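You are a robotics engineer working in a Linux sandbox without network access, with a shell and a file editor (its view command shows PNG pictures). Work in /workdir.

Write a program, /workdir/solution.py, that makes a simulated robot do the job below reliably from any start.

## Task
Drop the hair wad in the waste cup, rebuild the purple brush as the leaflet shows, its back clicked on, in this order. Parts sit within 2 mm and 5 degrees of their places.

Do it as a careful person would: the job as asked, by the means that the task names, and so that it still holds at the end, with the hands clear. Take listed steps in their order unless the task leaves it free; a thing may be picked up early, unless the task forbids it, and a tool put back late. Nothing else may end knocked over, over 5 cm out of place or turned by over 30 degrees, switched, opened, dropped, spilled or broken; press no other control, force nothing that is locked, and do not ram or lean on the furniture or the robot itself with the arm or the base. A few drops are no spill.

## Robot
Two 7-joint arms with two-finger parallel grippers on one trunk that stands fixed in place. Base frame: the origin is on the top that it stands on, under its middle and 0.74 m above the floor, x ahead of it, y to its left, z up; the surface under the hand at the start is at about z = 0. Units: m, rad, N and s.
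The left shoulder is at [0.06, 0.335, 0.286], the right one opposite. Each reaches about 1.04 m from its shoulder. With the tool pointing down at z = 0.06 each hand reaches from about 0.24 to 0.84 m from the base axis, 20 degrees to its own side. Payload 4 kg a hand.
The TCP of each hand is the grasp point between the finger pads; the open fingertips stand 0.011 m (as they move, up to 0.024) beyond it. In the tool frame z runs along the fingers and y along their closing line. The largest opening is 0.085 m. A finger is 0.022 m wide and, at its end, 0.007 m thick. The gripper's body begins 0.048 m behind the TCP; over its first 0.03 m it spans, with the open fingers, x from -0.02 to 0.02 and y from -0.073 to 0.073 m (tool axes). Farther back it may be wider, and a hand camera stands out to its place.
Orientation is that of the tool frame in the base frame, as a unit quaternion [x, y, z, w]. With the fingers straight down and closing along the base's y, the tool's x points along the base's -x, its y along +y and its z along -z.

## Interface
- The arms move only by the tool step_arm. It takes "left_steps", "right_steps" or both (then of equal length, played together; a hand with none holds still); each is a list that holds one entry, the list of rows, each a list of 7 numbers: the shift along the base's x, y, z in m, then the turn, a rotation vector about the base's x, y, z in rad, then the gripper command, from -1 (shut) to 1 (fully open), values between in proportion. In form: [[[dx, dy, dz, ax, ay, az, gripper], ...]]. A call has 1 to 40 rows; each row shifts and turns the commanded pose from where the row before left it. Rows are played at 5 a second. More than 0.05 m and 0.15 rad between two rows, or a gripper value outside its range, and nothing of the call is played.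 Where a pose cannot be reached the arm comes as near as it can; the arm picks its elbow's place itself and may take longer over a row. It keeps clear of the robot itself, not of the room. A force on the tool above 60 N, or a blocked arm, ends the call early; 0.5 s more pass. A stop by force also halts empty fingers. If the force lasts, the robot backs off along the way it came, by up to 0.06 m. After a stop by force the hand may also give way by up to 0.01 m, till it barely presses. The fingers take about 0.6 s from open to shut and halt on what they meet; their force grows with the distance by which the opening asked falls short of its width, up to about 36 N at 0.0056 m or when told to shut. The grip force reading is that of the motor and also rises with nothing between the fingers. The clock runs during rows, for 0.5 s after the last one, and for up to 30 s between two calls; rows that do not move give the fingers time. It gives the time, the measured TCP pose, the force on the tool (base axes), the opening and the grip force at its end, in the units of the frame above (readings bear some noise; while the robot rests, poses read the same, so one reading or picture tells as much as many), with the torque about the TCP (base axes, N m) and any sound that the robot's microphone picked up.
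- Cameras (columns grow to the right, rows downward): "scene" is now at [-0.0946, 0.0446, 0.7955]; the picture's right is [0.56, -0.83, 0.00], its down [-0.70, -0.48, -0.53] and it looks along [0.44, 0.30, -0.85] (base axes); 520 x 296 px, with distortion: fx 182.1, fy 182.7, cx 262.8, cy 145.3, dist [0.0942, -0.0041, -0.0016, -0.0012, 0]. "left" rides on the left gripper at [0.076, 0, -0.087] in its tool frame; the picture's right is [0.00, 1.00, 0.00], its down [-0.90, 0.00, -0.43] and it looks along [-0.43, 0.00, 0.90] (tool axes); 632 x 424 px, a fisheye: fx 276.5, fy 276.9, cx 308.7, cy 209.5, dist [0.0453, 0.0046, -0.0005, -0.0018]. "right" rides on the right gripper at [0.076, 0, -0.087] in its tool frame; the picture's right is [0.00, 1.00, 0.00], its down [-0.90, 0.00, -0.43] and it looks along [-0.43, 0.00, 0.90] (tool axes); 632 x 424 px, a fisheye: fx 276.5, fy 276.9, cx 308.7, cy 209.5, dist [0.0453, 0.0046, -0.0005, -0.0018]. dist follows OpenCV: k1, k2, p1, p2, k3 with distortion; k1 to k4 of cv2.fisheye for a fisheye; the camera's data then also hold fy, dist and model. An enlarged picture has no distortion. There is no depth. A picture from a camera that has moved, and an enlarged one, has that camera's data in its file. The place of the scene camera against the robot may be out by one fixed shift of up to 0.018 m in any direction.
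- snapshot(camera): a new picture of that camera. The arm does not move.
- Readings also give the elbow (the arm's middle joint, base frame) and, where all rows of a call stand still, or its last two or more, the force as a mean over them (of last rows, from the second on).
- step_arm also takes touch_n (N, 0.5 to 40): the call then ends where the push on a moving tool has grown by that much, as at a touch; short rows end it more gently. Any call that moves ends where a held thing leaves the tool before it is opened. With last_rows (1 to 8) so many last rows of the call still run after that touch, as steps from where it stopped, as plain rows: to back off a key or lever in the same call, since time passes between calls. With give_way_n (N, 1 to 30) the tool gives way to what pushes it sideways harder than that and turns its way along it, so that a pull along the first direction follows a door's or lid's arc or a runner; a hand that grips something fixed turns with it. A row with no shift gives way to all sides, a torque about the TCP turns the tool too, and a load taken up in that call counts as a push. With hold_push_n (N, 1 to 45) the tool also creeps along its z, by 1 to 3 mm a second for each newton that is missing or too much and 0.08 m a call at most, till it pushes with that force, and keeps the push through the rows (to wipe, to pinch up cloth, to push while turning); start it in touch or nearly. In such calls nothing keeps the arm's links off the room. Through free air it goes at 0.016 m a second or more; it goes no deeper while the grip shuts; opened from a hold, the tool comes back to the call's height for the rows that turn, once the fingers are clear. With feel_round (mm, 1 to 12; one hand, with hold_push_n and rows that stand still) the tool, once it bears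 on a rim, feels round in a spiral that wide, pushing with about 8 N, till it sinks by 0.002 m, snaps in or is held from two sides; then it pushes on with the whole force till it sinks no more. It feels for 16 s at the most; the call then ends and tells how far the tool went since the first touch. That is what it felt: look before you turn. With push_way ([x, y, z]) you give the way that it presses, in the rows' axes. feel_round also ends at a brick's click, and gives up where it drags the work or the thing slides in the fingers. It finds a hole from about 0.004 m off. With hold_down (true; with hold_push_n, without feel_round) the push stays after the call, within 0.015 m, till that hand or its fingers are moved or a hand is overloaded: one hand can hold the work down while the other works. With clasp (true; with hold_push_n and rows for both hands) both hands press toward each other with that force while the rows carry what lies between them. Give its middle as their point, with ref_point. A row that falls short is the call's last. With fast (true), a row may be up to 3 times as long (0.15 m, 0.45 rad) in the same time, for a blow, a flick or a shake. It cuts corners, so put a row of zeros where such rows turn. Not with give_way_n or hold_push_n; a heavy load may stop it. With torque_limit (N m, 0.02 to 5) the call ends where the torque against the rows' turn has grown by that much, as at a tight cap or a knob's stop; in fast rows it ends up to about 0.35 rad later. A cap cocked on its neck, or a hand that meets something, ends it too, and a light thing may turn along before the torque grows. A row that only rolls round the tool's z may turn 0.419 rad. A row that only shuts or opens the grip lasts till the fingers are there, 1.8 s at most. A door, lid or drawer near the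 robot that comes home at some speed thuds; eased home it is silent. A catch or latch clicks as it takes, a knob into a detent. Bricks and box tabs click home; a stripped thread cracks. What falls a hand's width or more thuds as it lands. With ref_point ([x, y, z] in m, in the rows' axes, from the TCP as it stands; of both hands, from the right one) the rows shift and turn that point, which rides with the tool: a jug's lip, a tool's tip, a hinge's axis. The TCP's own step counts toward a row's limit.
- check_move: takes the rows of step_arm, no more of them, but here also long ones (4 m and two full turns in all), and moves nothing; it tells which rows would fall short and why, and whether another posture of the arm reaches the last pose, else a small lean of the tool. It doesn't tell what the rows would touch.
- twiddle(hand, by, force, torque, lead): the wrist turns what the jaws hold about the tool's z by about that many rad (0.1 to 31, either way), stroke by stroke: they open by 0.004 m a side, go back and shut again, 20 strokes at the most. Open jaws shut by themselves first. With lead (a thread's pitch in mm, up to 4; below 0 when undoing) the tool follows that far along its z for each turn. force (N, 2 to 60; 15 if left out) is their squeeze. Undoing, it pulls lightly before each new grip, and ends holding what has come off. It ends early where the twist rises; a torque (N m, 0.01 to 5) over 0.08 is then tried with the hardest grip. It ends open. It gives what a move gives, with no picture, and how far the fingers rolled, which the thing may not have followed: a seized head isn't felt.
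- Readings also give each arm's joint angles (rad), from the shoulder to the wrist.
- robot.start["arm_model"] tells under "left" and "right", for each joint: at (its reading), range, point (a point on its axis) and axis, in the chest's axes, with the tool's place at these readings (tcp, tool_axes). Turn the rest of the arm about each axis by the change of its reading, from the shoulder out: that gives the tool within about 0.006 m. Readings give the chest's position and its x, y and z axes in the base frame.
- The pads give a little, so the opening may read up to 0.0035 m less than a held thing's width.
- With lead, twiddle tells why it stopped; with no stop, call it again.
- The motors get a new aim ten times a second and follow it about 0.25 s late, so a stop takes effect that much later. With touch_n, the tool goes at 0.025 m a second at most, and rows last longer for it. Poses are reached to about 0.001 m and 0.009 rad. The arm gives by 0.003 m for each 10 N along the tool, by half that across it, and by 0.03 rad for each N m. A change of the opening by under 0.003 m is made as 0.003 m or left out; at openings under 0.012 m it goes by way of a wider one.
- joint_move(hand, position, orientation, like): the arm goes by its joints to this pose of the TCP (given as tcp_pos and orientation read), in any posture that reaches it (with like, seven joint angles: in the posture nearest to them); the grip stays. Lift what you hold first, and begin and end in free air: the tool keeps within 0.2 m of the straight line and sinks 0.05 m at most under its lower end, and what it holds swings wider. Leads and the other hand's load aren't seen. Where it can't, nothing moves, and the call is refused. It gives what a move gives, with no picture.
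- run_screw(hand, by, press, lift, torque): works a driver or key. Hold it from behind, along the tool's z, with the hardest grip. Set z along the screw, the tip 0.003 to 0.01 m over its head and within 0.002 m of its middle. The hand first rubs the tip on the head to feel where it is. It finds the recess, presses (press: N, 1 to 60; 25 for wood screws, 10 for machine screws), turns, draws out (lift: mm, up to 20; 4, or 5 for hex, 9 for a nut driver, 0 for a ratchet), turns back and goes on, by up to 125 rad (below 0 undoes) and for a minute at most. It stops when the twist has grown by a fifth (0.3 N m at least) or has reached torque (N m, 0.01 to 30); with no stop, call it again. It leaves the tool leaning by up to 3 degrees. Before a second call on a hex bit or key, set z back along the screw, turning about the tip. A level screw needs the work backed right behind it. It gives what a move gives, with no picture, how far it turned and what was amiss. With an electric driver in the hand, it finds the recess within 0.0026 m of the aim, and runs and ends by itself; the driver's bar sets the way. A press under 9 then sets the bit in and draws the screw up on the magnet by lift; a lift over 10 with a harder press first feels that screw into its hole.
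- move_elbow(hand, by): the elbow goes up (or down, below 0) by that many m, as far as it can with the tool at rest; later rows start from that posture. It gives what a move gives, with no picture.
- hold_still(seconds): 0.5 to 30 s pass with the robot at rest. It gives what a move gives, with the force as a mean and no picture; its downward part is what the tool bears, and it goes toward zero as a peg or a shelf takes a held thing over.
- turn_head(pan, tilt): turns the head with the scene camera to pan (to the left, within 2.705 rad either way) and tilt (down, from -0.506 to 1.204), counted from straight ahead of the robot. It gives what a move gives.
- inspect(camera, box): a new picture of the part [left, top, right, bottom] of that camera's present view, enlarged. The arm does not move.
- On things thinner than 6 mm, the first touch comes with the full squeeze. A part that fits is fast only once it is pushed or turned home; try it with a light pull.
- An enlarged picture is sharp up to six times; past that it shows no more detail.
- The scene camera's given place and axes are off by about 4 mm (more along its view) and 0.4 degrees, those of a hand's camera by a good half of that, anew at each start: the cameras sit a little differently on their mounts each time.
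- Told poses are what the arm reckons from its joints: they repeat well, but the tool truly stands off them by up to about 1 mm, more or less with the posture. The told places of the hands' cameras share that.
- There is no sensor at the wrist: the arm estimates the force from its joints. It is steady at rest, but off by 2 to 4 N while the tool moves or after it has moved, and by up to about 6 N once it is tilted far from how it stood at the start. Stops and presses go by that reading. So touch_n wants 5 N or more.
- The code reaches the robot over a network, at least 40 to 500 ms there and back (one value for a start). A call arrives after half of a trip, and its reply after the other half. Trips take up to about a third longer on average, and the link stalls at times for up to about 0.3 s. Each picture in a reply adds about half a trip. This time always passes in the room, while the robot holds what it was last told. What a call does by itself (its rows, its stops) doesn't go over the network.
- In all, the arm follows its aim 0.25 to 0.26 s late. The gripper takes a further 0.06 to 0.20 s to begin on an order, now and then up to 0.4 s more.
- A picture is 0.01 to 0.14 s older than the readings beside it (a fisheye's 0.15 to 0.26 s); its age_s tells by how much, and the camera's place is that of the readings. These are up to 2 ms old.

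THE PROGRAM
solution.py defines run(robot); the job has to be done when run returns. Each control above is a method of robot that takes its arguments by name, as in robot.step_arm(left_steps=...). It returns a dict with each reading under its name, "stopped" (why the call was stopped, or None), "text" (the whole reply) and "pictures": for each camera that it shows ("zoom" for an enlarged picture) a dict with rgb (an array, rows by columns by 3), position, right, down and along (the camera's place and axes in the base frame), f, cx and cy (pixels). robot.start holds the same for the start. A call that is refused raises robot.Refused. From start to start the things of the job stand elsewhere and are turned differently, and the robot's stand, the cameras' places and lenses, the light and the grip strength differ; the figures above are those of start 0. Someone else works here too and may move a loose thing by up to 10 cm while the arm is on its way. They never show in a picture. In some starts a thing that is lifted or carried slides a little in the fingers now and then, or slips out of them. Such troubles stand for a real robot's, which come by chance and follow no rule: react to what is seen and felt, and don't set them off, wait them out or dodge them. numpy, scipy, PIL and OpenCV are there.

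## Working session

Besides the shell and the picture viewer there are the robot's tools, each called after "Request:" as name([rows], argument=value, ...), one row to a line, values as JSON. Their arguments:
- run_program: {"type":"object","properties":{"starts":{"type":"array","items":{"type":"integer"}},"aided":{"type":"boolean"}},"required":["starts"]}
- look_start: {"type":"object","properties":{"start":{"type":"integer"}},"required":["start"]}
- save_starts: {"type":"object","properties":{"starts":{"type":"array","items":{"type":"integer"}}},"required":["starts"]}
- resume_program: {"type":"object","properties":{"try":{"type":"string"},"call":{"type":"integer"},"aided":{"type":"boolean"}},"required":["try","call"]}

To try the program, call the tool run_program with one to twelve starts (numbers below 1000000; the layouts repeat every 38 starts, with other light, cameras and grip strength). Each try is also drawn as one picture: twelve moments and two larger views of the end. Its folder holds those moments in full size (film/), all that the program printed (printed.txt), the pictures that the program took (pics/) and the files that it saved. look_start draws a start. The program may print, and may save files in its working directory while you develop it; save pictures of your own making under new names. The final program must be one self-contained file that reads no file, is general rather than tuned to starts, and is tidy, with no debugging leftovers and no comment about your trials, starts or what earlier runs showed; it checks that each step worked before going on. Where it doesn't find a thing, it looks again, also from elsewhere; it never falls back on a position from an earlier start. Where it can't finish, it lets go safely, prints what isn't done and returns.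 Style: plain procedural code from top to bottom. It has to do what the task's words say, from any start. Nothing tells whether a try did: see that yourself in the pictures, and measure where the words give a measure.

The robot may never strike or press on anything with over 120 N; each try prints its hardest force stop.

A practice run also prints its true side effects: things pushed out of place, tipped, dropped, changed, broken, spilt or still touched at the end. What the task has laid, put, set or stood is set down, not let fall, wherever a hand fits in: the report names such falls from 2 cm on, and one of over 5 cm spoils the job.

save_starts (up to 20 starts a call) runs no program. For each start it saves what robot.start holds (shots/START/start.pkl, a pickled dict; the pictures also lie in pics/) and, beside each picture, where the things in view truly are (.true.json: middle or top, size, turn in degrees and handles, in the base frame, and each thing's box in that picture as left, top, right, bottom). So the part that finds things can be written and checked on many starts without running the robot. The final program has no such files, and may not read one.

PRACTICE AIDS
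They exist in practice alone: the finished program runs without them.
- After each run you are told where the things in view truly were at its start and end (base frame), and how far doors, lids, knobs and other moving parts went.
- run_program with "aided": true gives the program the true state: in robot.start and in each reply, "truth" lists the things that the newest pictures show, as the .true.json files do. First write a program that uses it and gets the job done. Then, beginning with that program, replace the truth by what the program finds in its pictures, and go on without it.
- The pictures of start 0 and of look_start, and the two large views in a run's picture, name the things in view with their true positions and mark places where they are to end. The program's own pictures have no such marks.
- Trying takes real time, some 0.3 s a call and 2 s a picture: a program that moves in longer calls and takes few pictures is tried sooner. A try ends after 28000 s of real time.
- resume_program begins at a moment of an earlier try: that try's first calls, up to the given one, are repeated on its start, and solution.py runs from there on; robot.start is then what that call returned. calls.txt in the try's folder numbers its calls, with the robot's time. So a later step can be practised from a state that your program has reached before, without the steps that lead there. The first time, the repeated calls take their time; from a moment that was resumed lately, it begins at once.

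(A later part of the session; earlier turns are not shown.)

Request:
run_program(starts=[184,186,188,183,180,163,157,169,175,201,213,222])

```text
start 184: the program ran to its end; ended at 776 s after 415 calls; force stops 0; side effects: none; picture: runs/050_start184/film.png
truly, at the start (base frame, m): hair wad middle [0.373, 0.615, 0.051], turned 0.0 degrees; waste cup top [0.33, 0.723, 0.016], turned -90.0 degrees; red brush cushion middle [0.218, 0.237, 0.02], turned 144.0 degrees; pin row middle [0.352, 0.505, 0.027], turned 0.0 degrees; pin row middle [0.352, 0.463, 0.027], turned 0.0 degrees; pin row middle [0.352, 0.421, 0.027], turned 0.0 degrees; pin row middle [0.352, 0.379, 0.027], turned 0.0 degrees; pin row middle [0.352, 0.337, 0.027], turned 0.0 degrees; pin row middle [0.352, 0.295, 0.027], turned 0.0 degrees; pin row middle [0.352, 0.253, 0.027], turned 0.0 degrees; pin row middle [0.352, 0.211, 0.027], turned 0.0 degrees; pin row middle [0.352, 0.169, 0.027], turned 0.0 degrees; pin row middle [0.352, 0.127, 0.027], turned 0.0 degrees; purple brush back middle [0.189, 0.052, 0.015], turned 93.0 degrees; brush leaflet middle [0.574, 0.482, 0.133], turned -85.0 degrees; brush board middle [0.3, 0.425, 0.023], turned -90.0 degrees
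truly, at the end (base frame, m): red brush cushion middle [0.246, 0.47, 0.04], turned -90.0 degrees; pin row middle [0.226, 0.47, 0.032], turned 90.0 degrees; pin row middle [0.231, 0.47, 0.032], turned 90.0 degrees; pin row middle [0.235, 0.47, 0.032], turned 90.0 degrees; pin row middle [0.239, 0.47, 0.032], turned 90.0 degrees; pin row middle [0.244, 0.47, 0.032], turned 90.0 degrees; pin row middle [0.248, 0.471, 0.032], turned 90.0 degrees; pin row middle [0.252, 0.47, 0.032], turned 90.0 degrees; pin row middle [0.256, 0.471, 0.032], turned 90.0 degrees; pin row middle [0.261, 0.47, 0.032], turned 90.0 degrees; purple brush back middle [0.246, 0.47, 0.047], turned -90.0 degrees; hairbrush middle [0.299, 0.615, 0.029], turned 0.0 degrees; brush board middle [0.3, 0.425, 0.023], turned -90.0 degrees; brush leaflet middle [0.574, 0.482, 0.133], turned -85.0 degrees; purple brush handle middle [0.246, 0.406, 0.043], turned -90.0 degrees; yellow t-shirt middle [0.153, -0.135, 0.035], its own corners (two of the hem, then the upper outer ends) [[0.073, -0.129, 0.002], [0.152, -0.109, 0.001], [0.171, -0.233, 0.001], [0.093, -0.062, 0.003]], the middle of its top edge [0.246, -0.187, 0.002], 18% lying open
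Done.

start 186: the program ran to its end; ended at 925 s after 501 calls; force stops 0; side effects: none; picture: runs/050_start186/film.png
truly, at the start (base frame, m): hair wad middle [0.373, 0.615, 0.051], turned 0.0 degrees; waste cup top [0.33, 0.723, 0.016], turned -90.0 degrees; red brush cushion middle [0.181, 0.245, 0.02], turned -80.0 degrees; pin row middle [0.352, 0.505, 0.027], turned 0.0 degrees; pin row middle [0.352, 0.463, 0.027], turned 0.0 degrees; pin row middle [0.352, 0.421, 0.027], turned 0.0 degrees; pin row middle [0.352, 0.379, 0.027], turned 0.0 degrees; pin row middle [0.352, 0.337, 0.027], turned 0.0 degrees; pin row middle [0.352, 0.295, 0.027], turned 0.0 degrees; pin row middle [0.352, 0.253, 0.027], turned 0.0 degrees; pin row middle [0.352, 0.211, 0.027], turned 0.0 degrees; pin row middle [0.352, 0.169, 0.027], turned 0.0 degrees; pin row middle [0.352, 0.127, 0.027], turned 0.0 degrees; purple brush back middle [0.218, 0.121, 0.019], turned 102.0 degrees; purple brush handle middle [0.245, 0.405, 0.043], turned -90.0 degrees; yellow t-shirt middle [0.153, -0.135, 0.035], its own corners (two of the hem, then the upper outer ends) [[0.073, -0.129, 0.002], [0.152, -0.109, 0.001], [0.171, -0.233, 0.001], [0.093, -0.062, 0.003]], the middle of its top edge [0.246, -0.187, 0.002], 18% lying open
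truly, at the end (base frame, m): red brush cushion middle [0.245, 0.471, 0.04], turned 90.0 degrees; pin row middle [0.225, 0.471, 0.032], turned 90.0 degrees; pin row middle [0.23, 0.471, 0.032], turned 90.0 degrees; pin row middle [0.234, 0.47, 0.032], turned 90.0 degrees; pin row middle [0.238, 0.471, 0.032], turned 90.0 degrees; pin row middle [0.243, 0.471, 0.032], turned 90.0 degrees; pin row middle [0.247, 0.471, 0.032], turned 90.0 degrees; pin row middle [0.251, 0.471, 0.032], turned 90.0 degrees; pin row middle [0.255, 0.47, 0.032], turned 90.0 degrees; pin row middle [0.26, 0.47, 0.032], turned 90.0 degrees; purple brush back middle [0.245, 0.47, 0.047], turned -90.0 degrees; hairbrush middle [0.301, 0.615, 0.029], turned 0.0 degrees; waste cup middle [0.33, 0.723, 0.042], turned -90.0 degrees; brush board middle [0.3, 0.425, 0.023], turned -90.0 degrees; purple brush handle middle [0.245, 0.406, 0.043], turned -90.0 degrees; brush leaflet middle [0.568, 0.393, 0.133], turned -98.0 degrees
fit_row: the row slipped out
Done.

start 188: the program ran to its end; ended at 694 s after 409 calls; force stops 0; side effects: none; picture: runs/050_start188/film.png
truly, at the start (base frame, m): hair wad middle [0.373, 0.615, 0.051], turned 0.0 degrees; waste cup top [0.33, 0.723, 0.016], turned -90.0 degrees; red brush cushion middle [0.245, 0.225, 0.02], turned 0.0 degrees; pin row middle [0.352, 0.505, 0.027], turned 0.0 degrees; pin row middle [0.352, 0.463, 0.027], turned 0.0 degrees; pin row middle [0.352, 0.421, 0.027], turned 0.0 degrees; pin row middle [0.352, 0.379, 0.027], turned 0.0 degrees; pin row middle [0.352, 0.337, 0.027], turned 0.0 degrees; pin row middle [0.352, 0.295, 0.027], turned 0.0 degrees; pin row middle [0.352, 0.253, 0.027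], turned 0.0 degrees; pin row middle [0.352, 0.211, 0.027], turned 0.0 degrees; pin row middle [0.352, 0.169, 0.027], turned 0.0 degrees; pin row middle [0.352, 0.127, 0.027], turned 0.0 degrees; purple brush back middle [0.145, 0.145, 0.015], turned -18.0 degrees; purple brush handle middle [0.245, 0.405, 0.043], turned -90.0 degrees; brush board middle [0.3, 0.425, 0.023], turned -90.0 degrees
truly, at the end (base frame, m): red brush cushion middle [0.246, 0.47, 0.04], turned 90.0 degrees; pin row middle [0.227, 0.47, 0.032], turned 90.0 degrees; pin row middle [0.231, 0.47, 0.032], turned 90.0 degrees; pin row middle [0.235, 0.47, 0.032], turned 90.0 degrees; pin row middle [0.24, 0.47, 0.032], turned 90.0 degrees; pin row middle [0.244, 0.47, 0.032], turned 90.0 degrees; pin row middle [0.248, 0.471, 0.032], turned 90.0 degrees; pin row middle [0.252, 0.471, 0.032], turned 90.0 degrees; pin row middle [0.257, 0.47, 0.032], turned 90.0 degrees; pin row middle [0.261, 0.47, 0.032], turned 90.0 degrees; purple brush back middle [0.246, 0.47, 0.047], turned 90.0 degrees; hairbrush middle [0.301, 0.616, 0.029], turned 0.0 degrees; brush leaflet middle [0.58, 0.506, 0.133], turned -90.0 degrees; brush board middle [0.3, 0.425, 0.023], turned -90.0 degrees; purple brush handle middle [0.245, 0.406, 0.043], turned -90.0 degrees; yellow t-shirt middle [0.153, -0.135, 0.035], its own corners (two of the hem, then the upper outer ends) [[0.073, -0.129, 0.002], [0.152, -0.109, 0.001], [0.171, -0.233, 0.001], [0.093, -0.062, 0.003]], the middle of its top edge [0.246, -0.187, 0.002], 18% lying open
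Done.

start 183: the program ran to its end; ended at 825 s after 493 calls; force stops 0; side effects: none; picture: runs/050_start183/film.png
truly, at the start (base frame, m): hair wad middle [0.423, 0.515, 0.051], turned 0.0 degrees; waste cup top [0.38, 0.623, 0.016], turned -90.0 degrees; red brush cushion middle [0.26, 0.128, 0.02], turned 161.0 degrees; pin row middle [0.402, 0.405, 0.027], turned 0.0 degrees; pin row middle [0.402, 0.363, 0.027], turned 0.0 degrees; pin row middle [0.402, 0.321, 0.027], turned 0.0 degrees; pin row middle [0.402, 0.279, 0.027], turned 0.0 degrees; pin row middle [0.402, 0.237, 0.027], turned 0.0 degrees; pin row middle [0.402, 0.195, 0.027], turned 0.0 degrees; pin row middle [0.402, 0.153, 0.027], turned 0.0 degrees; pin row middle [0.402, 0.111, 0.027], turned 0.0 degrees; pin row middle [0.402, 0.069, 0.027], turned 0.0 degrees; pin row middle [0.402, 0.027, 0.027], turned 0.0 degrees; purple brush back middle [0.28, 0.029, 0.019], turned -165.0 degrees; waste cup middle [0.38, 0.623, 0.042], turned -90.0 degrees; hairbrush middle [0.35, 0.515, 0.029], turned 0.0 degrees
truly, at the end (base frame, m): red brush cushion middle [0.295, 0.369, 0.04], turned -90.0 degrees; pin row middle [0.276, 0.369, 0.032], turned 90.0 degrees; pin row middle [0.28, 0.369, 0.032], turned 90.0 degrees; pin row middle [0.284, 0.369, 0.032], turned 90.0 degrees; pin row middle [0.288, 0.37, 0.032], turned 90.0 degrees; pin row middle [0.293, 0.369, 0.032], turned 90.0 degrees; pin row middle [0.297, 0.369, 0.032], turned 90.0 degrees; pin row middle [0.301, 0.369, 0.032], turned 90.0 degrees; pin row middle [0.305, 0.369, 0.032], turned 90.0 degrees; pin row middle [0.31, 0.369, 0.032], turned 90.0 degrees; pin row middle [0.314, 0.369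, 0.032], turned 90.0 degrees; purple brush back middle [0.295, 0.37, 0.047], turned 90.0 degrees; waste cup middle [0.381, 0.622, 0.042], turned -91.0 degrees; hairbrush middle [0.35, 0.513, 0.029], turned 0.0 degrees; yellow t-shirt middle [0.203, -0.235, 0.035], its own corners (two of the hem, then the upper outer ends) [[0.123, -0.229, 0.002], [0.202, -0.209, 0.001], [0.221, -0.333, 0.001], [0.143, -0.162, 0.003]], the middle of its top edge [0.296, -0.287, 0.002], 18% lying open; brush board middle [0.35, 0.325, 0.023], turned -90.0 degrees
bin_wad: stopped in row 12 (left hand): the held thing left the tool; the commanded pose is now the measured one
fit_row: the row slipped out
Done.

start 180: the program ran to its end; ended at 634 s after 412 calls; force stops 0; side effects: none; picture: runs/050_start180/film.png
truly, at the start (base frame, m): hair wad middle [0.423, 0.665, 0.051], turned 0.0 degrees; waste cup top [0.38, 0.773, 0.016], turned -90.0 degrees; red brush cushion middle [0.246, 0.275, 0.02], turned 14.0 degrees; pin row middle [0.402, 0.555, 0.027], turned 0.0 degrees; pin row middle [0.402, 0.513, 0.027], turned 0.0 degrees; pin row middle [0.402, 0.471, 0.027], turned 0.0 degrees; pin row middle [0.402, 0.429, 0.027], turned 0.0 degrees; pin row middle [0.402, 0.387, 0.027], turned 0.0 degrees; pin row middle [0.402, 0.345, 0.027], turned 0.0 degrees; pin row middle [0.402, 0.303, 0.027], turned 0.0 degrees; pin row middle [0.402, 0.261, 0.027], turned 0.0 degrees; pin row middle [0.402, 0.219, 0.027], turned 0.0 degrees; pin row middle [0.402, 0.177, 0.027], turned 0.0 degrees; purple brush back middle [0.207, 0.153, 0.015], turned -21.0 degrees; brush leaflet middle [0.604, 0.49, 0.133], turned -95.0 degrees; hairbrush middle [0.35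, 0.665, 0.029], turned 0.0 degrees
truly, at the end (base frame, m): red brush cushion middle [0.295, 0.52, 0.04], turned 90.0 degrees; pin row middle [0.276, 0.52, 0.032], turned 90.0 degrees; pin row middle [0.28, 0.521, 0.032], turned 90.0 degrees; pin row middle [0.285, 0.52, 0.032], turned 90.0 degrees; pin row middle [0.289, 0.521, 0.032], turned 90.0 degrees; pin row middle [0.293, 0.521, 0.032], turned 90.0 degrees; pin row middle [0.298, 0.52, 0.032], turned 90.0 degrees; pin row middle [0.302, 0.52, 0.032], turned 90.0 degrees; pin row middle [0.306, 0.52, 0.032], turned 90.0 degrees; pin row middle [0.31, 0.52, 0.032], turned 90.0 degrees; purple brush back middle [0.295, 0.52, 0.047], turned 90.0 degrees; hairbrush middle [0.349, 0.666, 0.029], turned 0.0 degrees; purple brush handle middle [0.296, 0.456, 0.043], turned -90.0 degrees; brush board middle [0.35, 0.475, 0.023], turned -90.0 degrees; brush leaflet middle [0.604, 0.49, 0.133], turned -95.0 degrees; yellow t-shirt middle [0.203, -0.085, 0.035], its own corners (two of the hem, then the upper outer ends) [[0.123, -0.079, 0.002], [0.202, -0.059, 0.001], [0.221, -0.183, 0.001], [0.143, -0.012, 0.003]], the middle of its top edge [0.296, -0.137, 0.002], 18% lying open
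Done.

start 163: the program ran to its end; ended at 563 s after 376 calls; force stops 0; side effects: none; picture: runs/050_start163/film.png
truly, at the start (base frame, m): hair wad middle [0.452, 0.541, 0.051], turned -2.0 degrees; waste cup top [0.38, 0.673, 0.016], turned -90.0 degrees; red brush cushion middle [0.244, 0.198, 0.02], turned 66.0 degrees; pin row middle [0.402, 0.455, 0.027], turned 0.0 degrees; pin row middle [0.402, 0.413, 0.027], turned 0.0 degrees; pin row middle [0.402, 0.371, 0.027], turned 0.0 degrees; pin row middle [0.402, 0.329, 0.027], turned 0.0 degrees; pin row middle [0.402, 0.287, 0.027], turned 0.0 degrees; pin row middle [0.402, 0.245, 0.027], turned 0.0 degrees; pin row middle [0.402, 0.203, 0.027], turned 0.0 degrees; pin row middle [0.402, 0.161, 0.027], turned 0.0 degrees; pin row middle [0.402, 0.119, 0.027], turned 0.0 degrees; pin row middle [0.402, 0.077, 0.027], turned 0.0 degrees; purple brush back middle [0.285, 0.058, 0.019], turned -103.0 degrees; waste cup middle [0.38, 0.673, 0.042], turned -90.0 degrees; hairbrush middle [0.379, 0.543, 0.029], turned -2.0 degrees
truly, at the end (base frame, m): hair wad middle [0.38, 0.676, 0.027], turned 1.0 degrees; red brush cushion middle [0.295, 0.42, 0.04], turned -90.0 degrees; pin row middle [0.276, 0.421, 0.032], turned 90.0 degrees; pin row middle [0.28, 0.42, 0.032], turned 90.0 degrees; pin row middle [0.285, 0.42, 0.032], turned 90.0 degrees; pin row middle [0.289, 0.421, 0.032], turned 90.0 degrees; pin row middle [0.293, 0.42, 0.032], turned 90.0 degrees; pin row middle [0.298, 0.421, 0.032], turned 90.0 degrees; pin row middle [0.302, 0.42, 0.032], turned 90.0 degrees; pin row middle [0.306, 0.42, 0.032], turned 90.0 degrees; pin row middle [0.31, 0.42, 0.032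], turned 90.0 degrees; pin row middle [0.315, 0.421, 0.032], turned 90.0 degrees; purple brush back middle [0.295, 0.42, 0.047], turned -90.0 degrees; waste cup middle [0.38, 0.673, 0.042], turned -90.0 degrees; hairbrush middle [0.379, 0.542, 0.029], turned -1.0 degrees; yellow t-shirt middle [0.203, -0.185, 0.035], its own corners (two of the hem, then the upper outer ends) [[0.123, -0.179, 0.002], [0.202, -0.159, 0.001], [0.221, -0.283, 0.001], [0.143, -0.112, 0.003]], the middle of its top edge [0.296, -0.237, 0.002], 18% lying open
Done.

start 157: the program ran to its end; ended at 758 s after 443 calls; force stops 0; side effects: none; picture: runs/050_start157/film.png
truly, at the start (base frame, m): hair wad middle [0.373, 0.615, 0.051], turned 0.0 degrees; waste cup top [0.33, 0.723, 0.016], turned -90.0 degrees; red brush cushion middle [0.196, 0.231, 0.02], turned 163.0 degrees; pin row middle [0.352, 0.505, 0.027], turned 0.0 degrees; pin row middle [0.352, 0.463, 0.027], turned 0.0 degrees; pin row middle [0.352, 0.421, 0.027], turned 0.0 degrees; pin row middle [0.352, 0.379, 0.027], turned 0.0 degrees; pin row middle [0.352, 0.337, 0.027], turned 0.0 degrees; pin row middle [0.352, 0.295, 0.027], turned 0.0 degrees; pin row middle [0.352, 0.253, 0.027], turned 0.0 degrees; pin row middle [0.352, 0.211, 0.027], turned 0.0 degrees; pin row middle [0.352, 0.169, 0.027], turned 0.0 degrees; pin row middle [0.352, 0.127, 0.027], turned 0.0 degrees; purple brush back middle [0.236, 0.068, 0.018], turned 160.0 degrees; yellow t-shirt middle [0.153, -0.135, 0.035], its own corners (two of the hem, then the upper outer ends) [[0.073, -0.129, 0.002], [0.152, -0.109, 0.001], [0.171, -0.233, 0.001], [0.093, -0.062, 0.003]], the middle of its top edge [0.246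, -0.187, 0.002], 18% lying open; waste cup middle [0.33, 0.723, 0.042], turned -90.0 degrees
truly, at the end (base frame, m): red brush cushion middle [0.245, 0.47, 0.04], turned -90.0 degrees; pin row middle [0.226, 0.47, 0.032], turned 90.0 degrees; pin row middle [0.23, 0.47, 0.032], turned 90.0 degrees; pin row middle [0.235, 0.47, 0.032], turned 90.0 degrees; pin row middle [0.239, 0.47, 0.032], turned 90.0 degrees; pin row middle [0.243, 0.47, 0.032], turned 90.0 degrees; pin row middle [0.248, 0.47, 0.032], turned 90.0 degrees; pin row middle [0.252, 0.47, 0.032], turned 90.0 degrees; pin row middle [0.256, 0.47, 0.032], turned 90.0 degrees; pin row middle [0.26, 0.469, 0.032], turned 90.0 degrees; purple brush back middle [0.245, 0.47, 0.047], turned -90.0 degrees; hairbrush middle [0.299, 0.615, 0.029], turned 0.0 degrees; waste cup middle [0.33, 0.723, 0.042], turned -90.0 degrees; brush board middle [0.3, 0.425, 0.023], turned -90.0 degrees; purple brush handle middle [0.245, 0.405, 0.043], turned -90.0 degrees; brush leaflet middle [0.559, 0.389, 0.133], turned -90.0 degrees
Done.

start 169: the program ran to its end; ended at 654 s after 438 calls; force stops 0; side effects: none; picture: runs/050_start169/film.png
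truly, at the start (base frame, m): hair wad middle [0.373, 0.615, 0.051], turned 0.0 degrees; waste cup top [0.33, 0.723, 0.016], turned -90.0 degrees; red brush cushion middle [0.156, 0.194, 0.015], turned 132.0 degrees; pin row middle [0.352, 0.505, 0.027], turned 0.0 degrees; pin row middle [0.352, 0.463, 0.027], turned 0.0 degrees; pin row middle [0.352, 0.421, 0.027], turned 0.0 degrees; pin row middle [0.352, 0.379, 0.027], turned 0.0 degrees; pin row middle [0.352, 0.337, 0.027], turned 0.0 degrees; pin row middle [0.352, 0.295, 0.027], turned 0.0 degrees; pin row middle [0.352, 0.253, 0.027], turned 0.0 degrees; pin row middle [0.352, 0.211, 0.027], turned 0.0 degrees; pin row middle [0.352, 0.169, 0.027], turned 0.0 degrees; pin row middle [0.352, 0.127, 0.027], turned 0.0 degrees; purple brush back middle [0.183, 0.053, 0.014], turned 49.0 degrees; brush leaflet middle [0.562, 0.323, 0.133], turned -86.0 degrees; hairbrush middle [0.3, 0.615, 0.029], turned 0.0 degrees
truly, at the end (base frame, m): hair wad middle [0.331, 0.726, 0.027], turned -13.0 degrees; red brush cushion middle [0.245, 0.47, 0.04], turned 90.0 degrees; pin row middle [0.226, 0.47, 0.032], turned 90.0 degrees; pin row middle [0.23, 0.47, 0.032], turned 90.0 degrees; pin row middle [0.234, 0.47, 0.032], turned 90.0 degrees; pin row middle [0.238, 0.47, 0.032], turned 90.0 degrees; pin row middle [0.242, 0.47, 0.032], turned 90.0 degrees; pin row middle [0.247, 0.47, 0.032], turned 90.0 degrees; pin row middle [0.251, 0.47, 0.032], turned 90.0 degrees; pin row middle [0.255, 0.47, 0.032], turned 90.0 degrees; purple brush back middle [0.245, 0.47, 0.047], turned 90.0 degrees; hairbrush middle [0.299, 0.615, 0.029], turned -1.0 degrees; waste cup middle [0.33, 0.723, 0.042], turned -90.0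 degrees; brush board middle [0.3, 0.425, 0.023], turned -90.0 degrees; purple brush handle middle [0.245, 0.405, 0.043], turned -90.0 degrees; yellow t-shirt middle [0.153, -0.135, 0.035], its own corners (two of the hem, then the upper outer ends) [[0.073, -0.129, 0.002], [0.152, -0.109, 0.001], [0.171, -0.233, 0.001], [0.093, -0.062, 0.003]], the middle of its top edge [0.246, -0.187, 0.002], 18% lying open
Done.

start 175: the program ran to its end; ended at 658 s after 441 calls; force stops 0; side effects: none; picture: runs/050_start175/film.png
truly, at the start (base frame, m): hair wad middle [0.423, 0.665, 0.051], turned 0.0 degrees; waste cup top [0.38, 0.773, 0.016], turned -90.0 degrees; red brush cushion middle [0.242, 0.275, 0.02], turned -100.0 degrees; pin row middle [0.402, 0.555, 0.027], turned 0.0 degrees; pin row middle [0.402, 0.513, 0.027], turned 0.0 degrees; pin row middle [0.402, 0.471, 0.027], turned 0.0 degrees; pin row middle [0.402, 0.429, 0.027], turned 0.0 degrees; pin row middle [0.402, 0.387, 0.027], turned 0.0 degrees; pin row middle [0.402, 0.345, 0.027], turned 0.0 degrees; pin row middle [0.402, 0.303, 0.027], turned 0.0 degrees; pin row middle [0.402, 0.261, 0.027], turned 0.0 degrees; pin row middle [0.402, 0.219, 0.027], turned 0.0 degrees; pin row middle [0.402, 0.177, 0.027], turned 0.0 degrees; purple brush back middle [0.297, 0.111, 0.017], turned -150.0 degrees; yellow t-shirt middle [0.203, -0.085, 0.035], its own corners (two of the hem, then the upper outer ends) [[0.123, -0.079, 0.002], [0.202, -0.059, 0.001], [0.221, -0.183, 0.001], [0.143, -0.012, 0.003]], the middle of its top edge [0.296, -0.137, 0.002], 18% lying open; purple brush handle middle [0.295, 0.455, 0.043], turned -90.0 degrees
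truly, at the end (base frame, m): hair wad middle [0.379, 0.772, 0.027], turned 0.0 degrees; red brush cushion middle [0.296, 0.521, 0.04], turned -90.0 degrees; pin row middle [0.277, 0.521, 0.032], turned 90.0 degrees; pin row middle [0.281, 0.521, 0.032], turned 90.0 degrees; pin row middle [0.285, 0.521, 0.032], turned 90.0 degrees; pin row middle [0.289, 0.521, 0.032], turned 90.0 degrees; pin row middle [0.294, 0.521, 0.032], turned 90.0 degrees; pin row middle [0.298, 0.521, 0.032], turned 90.0 degrees; pin row middle [0.302, 0.521, 0.032], turned 90.0 degrees; pin row middle [0.306, 0.52, 0.032], turned 90.0 degrees; pin row middle [0.311, 0.52, 0.032], turned 90.0 degrees; pin row middle [0.315, 0.521, 0.032], turned 90.0 degrees; purple brush back middle [0.296, 0.52, 0.047], turned 90.0 degrees; hairbrush middle [0.35, 0.664, 0.029], turned 0.0 degrees; purple brush handle middle [0.296, 0.456, 0.043], turned -90.0 degrees; brush board middle [0.35, 0.475, 0.023], turned -90.0 degrees
Done.

start 201: the program ran to its end; ended at 621 s after 370 calls; force stops 0; side effects: none; picture: runs/050_start201/film.png
truly, at the start (base frame, m): hair wad middle [0.451, 0.541, 0.051], turned -2.0 degrees; waste cup top [0.38, 0.673, 0.016], turned -90.0 degrees; red brush cushion middle [0.244, 0.198, 0.02], turned 66.0 degrees; pin row middle [0.402, 0.455, 0.027], turned 0.0 degrees; pin row middle [0.402, 0.413, 0.027], turned 0.0 degrees; pin row middle [0.402, 0.371, 0.027], turned 0.0 degrees; pin row middle [0.402, 0.329, 0.027], turned 0.0 degrees; pin row middle [0.402, 0.287, 0.027], turned 0.0 degrees; pin row middle [0.402, 0.245, 0.027], turned 0.0 degrees; pin row middle [0.402, 0.203, 0.027], turned 0.0 degrees; pin row middle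 [0.402, 0.161, 0.027], turned 0.0 degrees; pin row middle [0.402, 0.119, 0.027], turned 0.0 degrees; pin row middle [0.402, 0.077, 0.027], turned 0.0 degrees; purple brush back middle [0.285, 0.058, 0.019], turned -103.0 degrees; waste cup middle [0.38, 0.673, 0.042], turned -90.0 degrees; hairbrush middle [0.379, 0.543, 0.029], turned -2.0 degrees
truly, at the end (base frame, m): hair wad middle [0.38, 0.681, 0.037], turned 0.0 degrees; red brush cushion middle [0.295, 0.42, 0.04], turned -90.0 degrees; pin row middle [0.276, 0.42, 0.032], turned 90.0 degrees; pin row middle [0.281, 0.42, 0.032], turned 90.0 degrees; pin row middle [0.285, 0.42, 0.032], turned 90.0 degrees; pin row middle [0.289, 0.42, 0.032], turned 90.0 degrees; pin row middle [0.293, 0.42, 0.032], turned 90.0 degrees; pin row middle [0.298, 0.419, 0.032], turned 90.0 degrees; pin row middle [0.302, 0.42, 0.032], turned 90.0 degrees; pin row middle [0.306, 0.419, 0.032], turned 89.0 degrees; pin row middle [0.31, 0.419, 0.032], turned 90.0 degrees; pin row middle [0.315, 0.42, 0.032], turned 90.0 degrees; purple brush back middle [0.295, 0.42, 0.047], turned -90.0 degrees; waste cup middle [0.38, 0.673, 0.042], turned -90.0 degrees; hairbrush middle [0.379, 0.542, 0.029], turned -2.0 degrees; yellow t-shirt middle [0.203, -0.185, 0.035], its own corners (two of the hem, then the upper outer ends) [[0.123, -0.179, 0.002], [0.202, -0.159, 0.001], [0.221, -0.283, 0.001], [0.143, -0.111, 0.003]], the middle of its top edge [0.296, -0.237, 0.002], 18% lying open
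Done.

start 213: the program ran to its end; ended at 675 s after 435 calls; force stops 0; side effects: none; picture: runs/050_start213/film.png
truly, at the start (base frame, m): hair wad middle [0.423, 0.665, 0.051], turned 0.0 degrees; waste cup top [0.38, 0.773, 0.016], turned -90.0 degrees; red brush cushion middle [0.242, 0.275, 0.02], turned -100.0 degrees; pin row middle [0.402, 0.555, 0.027], turned 0.0 degrees; pin row middle [0.402, 0.513, 0.027], turned 0.0 degrees; pin row middle [0.402, 0.471, 0.027], turned 0.0 degrees; pin row middle [0.402, 0.429, 0.027], turned 0.0 degrees; pin row middle [0.402, 0.387, 0.027], turned 0.0 degrees; pin row middle [0.402, 0.345, 0.027], turned 0.0 degrees; pin row middle [0.402, 0.303, 0.027], turned 0.0 degrees; pin row middle [0.402, 0.261, 0.027], turned 0.0 degrees; pin row middle [0.402, 0.219, 0.027], turned 0.0 degrees; pin row middle [0.402, 0.177, 0.027], turned 0.0 degrees; purple brush back middle [0.297, 0.111, 0.017], turned -150.0 degrees; purple brush handle middle [0.295, 0.455, 0.043], turned -90.0 degrees; brush board middle [0.35, 0.475, 0.023], turned -90.0 degrees
truly, at the end (base frame, m): hair wad middle [0.381, 0.774, 0.027], turned 7.0 degrees; red brush cushion middle [0.295, 0.52, 0.04], turned 90.0 degrees; pin row middle [0.276, 0.52, 0.032], turned 90.0 degrees; pin row middle [0.28, 0.521, 0.032], turned 90.0 degrees; pin row middle [0.285, 0.521, 0.032], turned 90.0 degrees; pin row middle [0.289, 0.52, 0.032], turned 90.0 degrees; pin row middle [0.293, 0.52, 0.032], turned 90.0 degrees; pin row middle [0.297, 0.52, 0.032], turned 90.0 degrees; pin row middle [0.302, 0.52, 0.032], turned 89.0 degrees; pin row middle [0.306, 0.52, 0.032], turned 90.0 degrees; pin row middle [0.31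, 0.52, 0.032], turned 90.0 degrees; purple brush back middle [0.295, 0.52, 0.047], turned 90.0 degrees; hairbrush middle [0.351, 0.665, 0.029], turned 0.0 degrees; purple brush handle middle [0.295, 0.456, 0.043], turned -90.0 degrees; brush board middle [0.35, 0.475, 0.023], turned -90.0 degrees; waste cup middle [0.38, 0.773, 0.042], turned -90.0 degrees
Done.

start 222: the program ran to its end; ended at 662 s after 418 calls; force stops 0; side effects: none; picture: runs/050_start222/film.png
truly, at the start (base frame, m): hair wad middle [0.373, 0.615, 0.051], turned 0.0 degrees; waste cup top [0.33, 0.723, 0.016], turned -90.0 degrees; red brush cushion middle [0.218, 0.237, 0.02], turned 144.0 degrees; pin row middle [0.352, 0.505, 0.027], turned 0.0 degrees; pin row middle [0.352, 0.463, 0.027], turned 0.0 degrees; pin row middle [0.352, 0.421, 0.027], turned 0.0 degrees; pin row middle [0.352, 0.379, 0.027], turned 0.0 degrees; pin row middle [0.352, 0.337, 0.027], turned 0.0 degrees; pin row middle [0.352, 0.295, 0.027], turned 0.0 degrees; pin row middle [0.352, 0.253, 0.027], turned 0.0 degrees; pin row middle [0.352, 0.211, 0.027], turned 0.0 degrees; pin row middle [0.352, 0.169, 0.027], turned 0.0 degrees; pin row middle [0.352, 0.127, 0.027], turned 0.0 degrees; purple brush back middle [0.189, 0.052, 0.015], turned 93.0 degrees; purple brush handle middle [0.245, 0.405, 0.043], turned -90.0 degrees; brush board middle [0.3, 0.425, 0.023], turned -90.0 degrees
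truly, at the end (base frame, m): red brush cushion middle [0.245, 0.47, 0.04], turned -90.0 degrees; pin row middle [0.226, 0.47, 0.032], turned 90.0 degrees; pin row middle [0.231, 0.47, 0.032], turned 90.0 degrees; pin row middle [0.235, 0.47, 0.032], turned 90.0 degrees; pin row middle [0.239, 0.469, 0.032], turned 90.0 degrees; pin row middle [0.243, 0.47, 0.032], turned 90.0 degrees; pin row middle [0.247, 0.47, 0.032], turned 90.0 degrees; pin row middle [0.252, 0.469, 0.032], turned 90.0 degrees; pin row middle [0.256, 0.47, 0.032], turned 90.0 degrees; purple brush back middle [0.245, 0.47, 0.047], turned -90.0 degrees; hairbrush middle [0.3, 0.614, 0.029], turned 0.0 degrees; brush board middle [0.3, 0.425, 0.023], turned -90.0 degrees; brush leaflet middle [0.574, 0.482, 0.133], turned -85.0 degrees; purple brush handle middle [0.245, 0.405, 0.043], turned -90.0 degrees; yellow t-shirt middle [0.153, -0.135, 0.035], its own corners (two of the hem, then the upper outer ends) [[0.073, -0.129, 0.002], [0.152, -0.109, 0.001], [0.171, -0.233, 0.001], [0.093, -0.062, 0.003]], the middle of its top edge [0.246, -0.187, 0.002], 18% lying open
Done.
```

```bash
cd /workdir; cat tools/verify.py; python3 tools/verify.py 050
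```

```text
# verify.py RUN : per try, the last picture of the cup before the cushion, and the last view of the rows
import sys; sys.path.insert(0,'/workdir/tools')
from ld import *
g=code('a_base.py','b_see.py'); ims=[]
for d in sorted(glob.glob(f'runs/{sys.argv[1]}_start*'),key=lambda d:int(d.split('start')[1])):
    fs=sorted(glob.glob(d+'/pics/*.png'),key=lambda f:int(os.path.basename(f).split('_')[0]))
    rows=cup=None
    for f in fs[::-1]:
        if 'zoom' in f and rows is None:
            p=load(f); r,gr,b=np.moveaxis(p['rgb'].astype(float),-1,0)
            if np.mean(r>1.6*gr+10)>0.008 and np.mean((b>1.12*gr)&(r>1.05*gr))<0.08: rows=bright(p['rgb'])
        if 'left' in f and cup is None:
            p=load(f); m=g['tint_map'](p,'blue')>0.5; m[330:]=0
            n,l,st,c=cv2.connectedComponentsWithStats(cv2.morphologyEx(m.astype(np.uint8),cv2.MORPH_OPEN,np.ones((3,3))))
            for i in range(1,n):
                if st[i,2]>105 and st[i,3]>105 and abs(c[i,0]-312)<45 and st[i,4]>3500:
                    x,y=int(st[i,0]+st[i,2]/2),int(st[i,1]+st[i,3]/2); cup=bright(p['rgb'][max(0,y-100):y+100,x-100:x+100])
    for im in cup,rows:
        im=cv2.resize(im if im is not None else np.zeros((9,9,3),np.uint8),(250,250),interpolation=cv2.INTER_AREA); cv2.putText(im,d.split('start')[1],(4,20),0,0.7,(0,255,255),2); ims.append(im)
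tile(ims,6)
```

View /workdir/view/a.png

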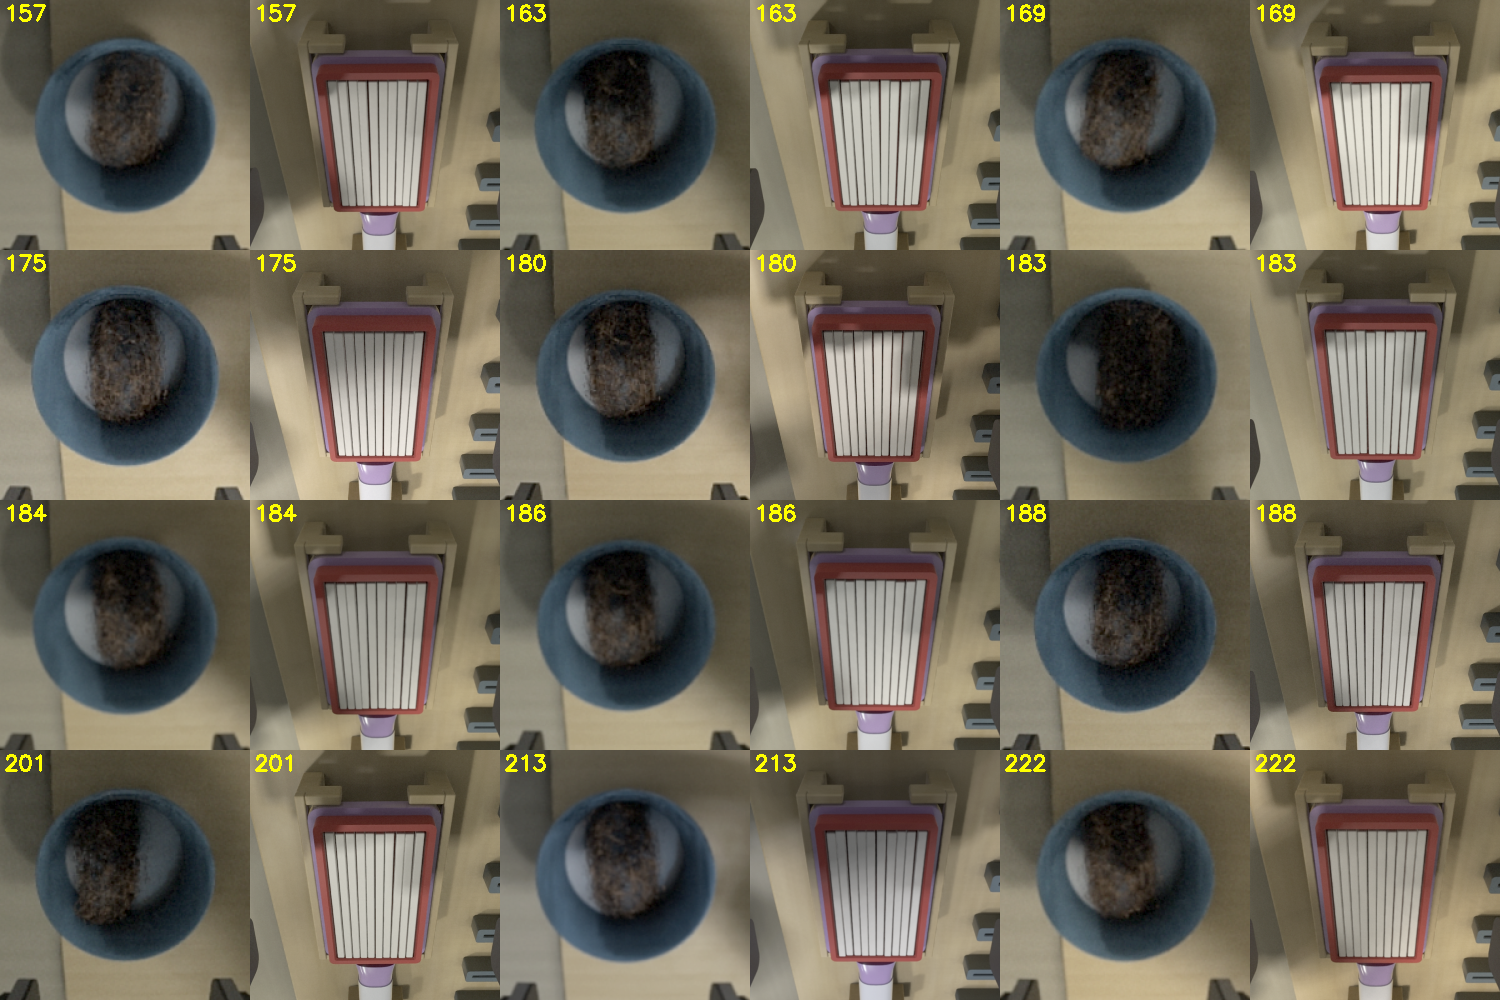

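```bash
cd /workdir; cmp solution.py tools/final_050.py && echo same; grep -n -E "open\(|pickle|truth|log\(file|start ?[0-9]|TODO|debug" solution.py; grep -n "print(" solution.py; for d in runs/050_*; do echo "$d: $(tr '\n' '|' < $d/printed.txt | cut -c1-160)"; done
```

```text
same
1605:            print(f"{step.__name__}: {setback}")
1631:    print("Not done: " + ", ".join(step[0] for step in undone + untidy) if undone or untidy else "Done.")
runs/050_start157: Done.|
runs/050_start163: Done.|
runs/050_start169: Done.|
runs/050_start175: Done.|
runs/050_start180: Done.|
runs/050_start183: bin_wad: stopped in row 12 (left hand): the held thing left the tool; the commanded pose is now the measured one|fit_row: the row slipped out|Done.|
runs/050_start184: Done.|
runs/050_start186: fit_row: the row slipped out|Done.|
runs/050_start188: Done.|
runs/050_start201: Done.|
runs/050_start213: Done.|
runs/050_start222: Done.|
```

View /workdir/runs/050_start183/film.png

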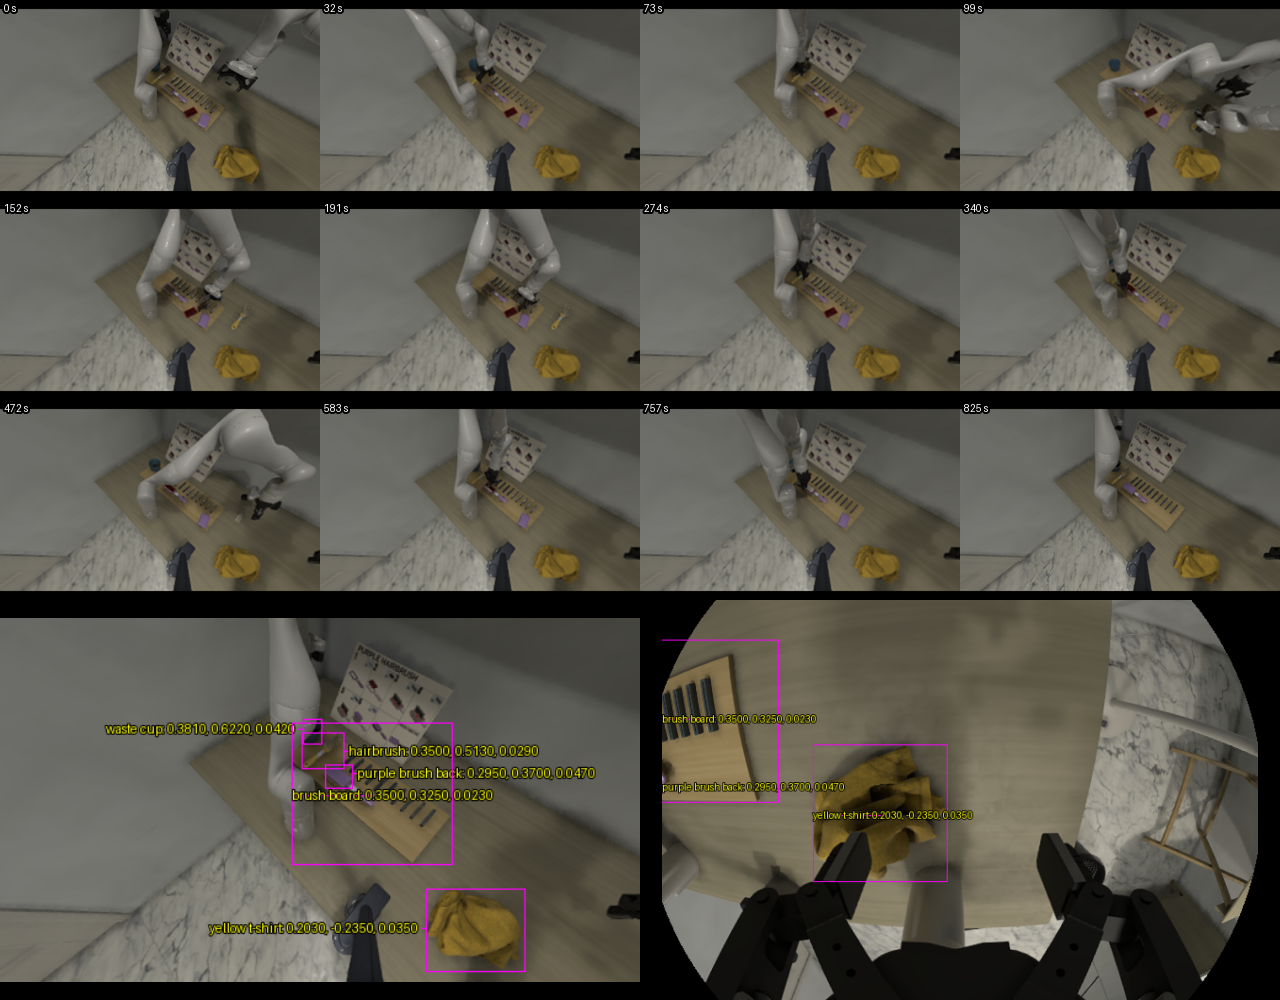

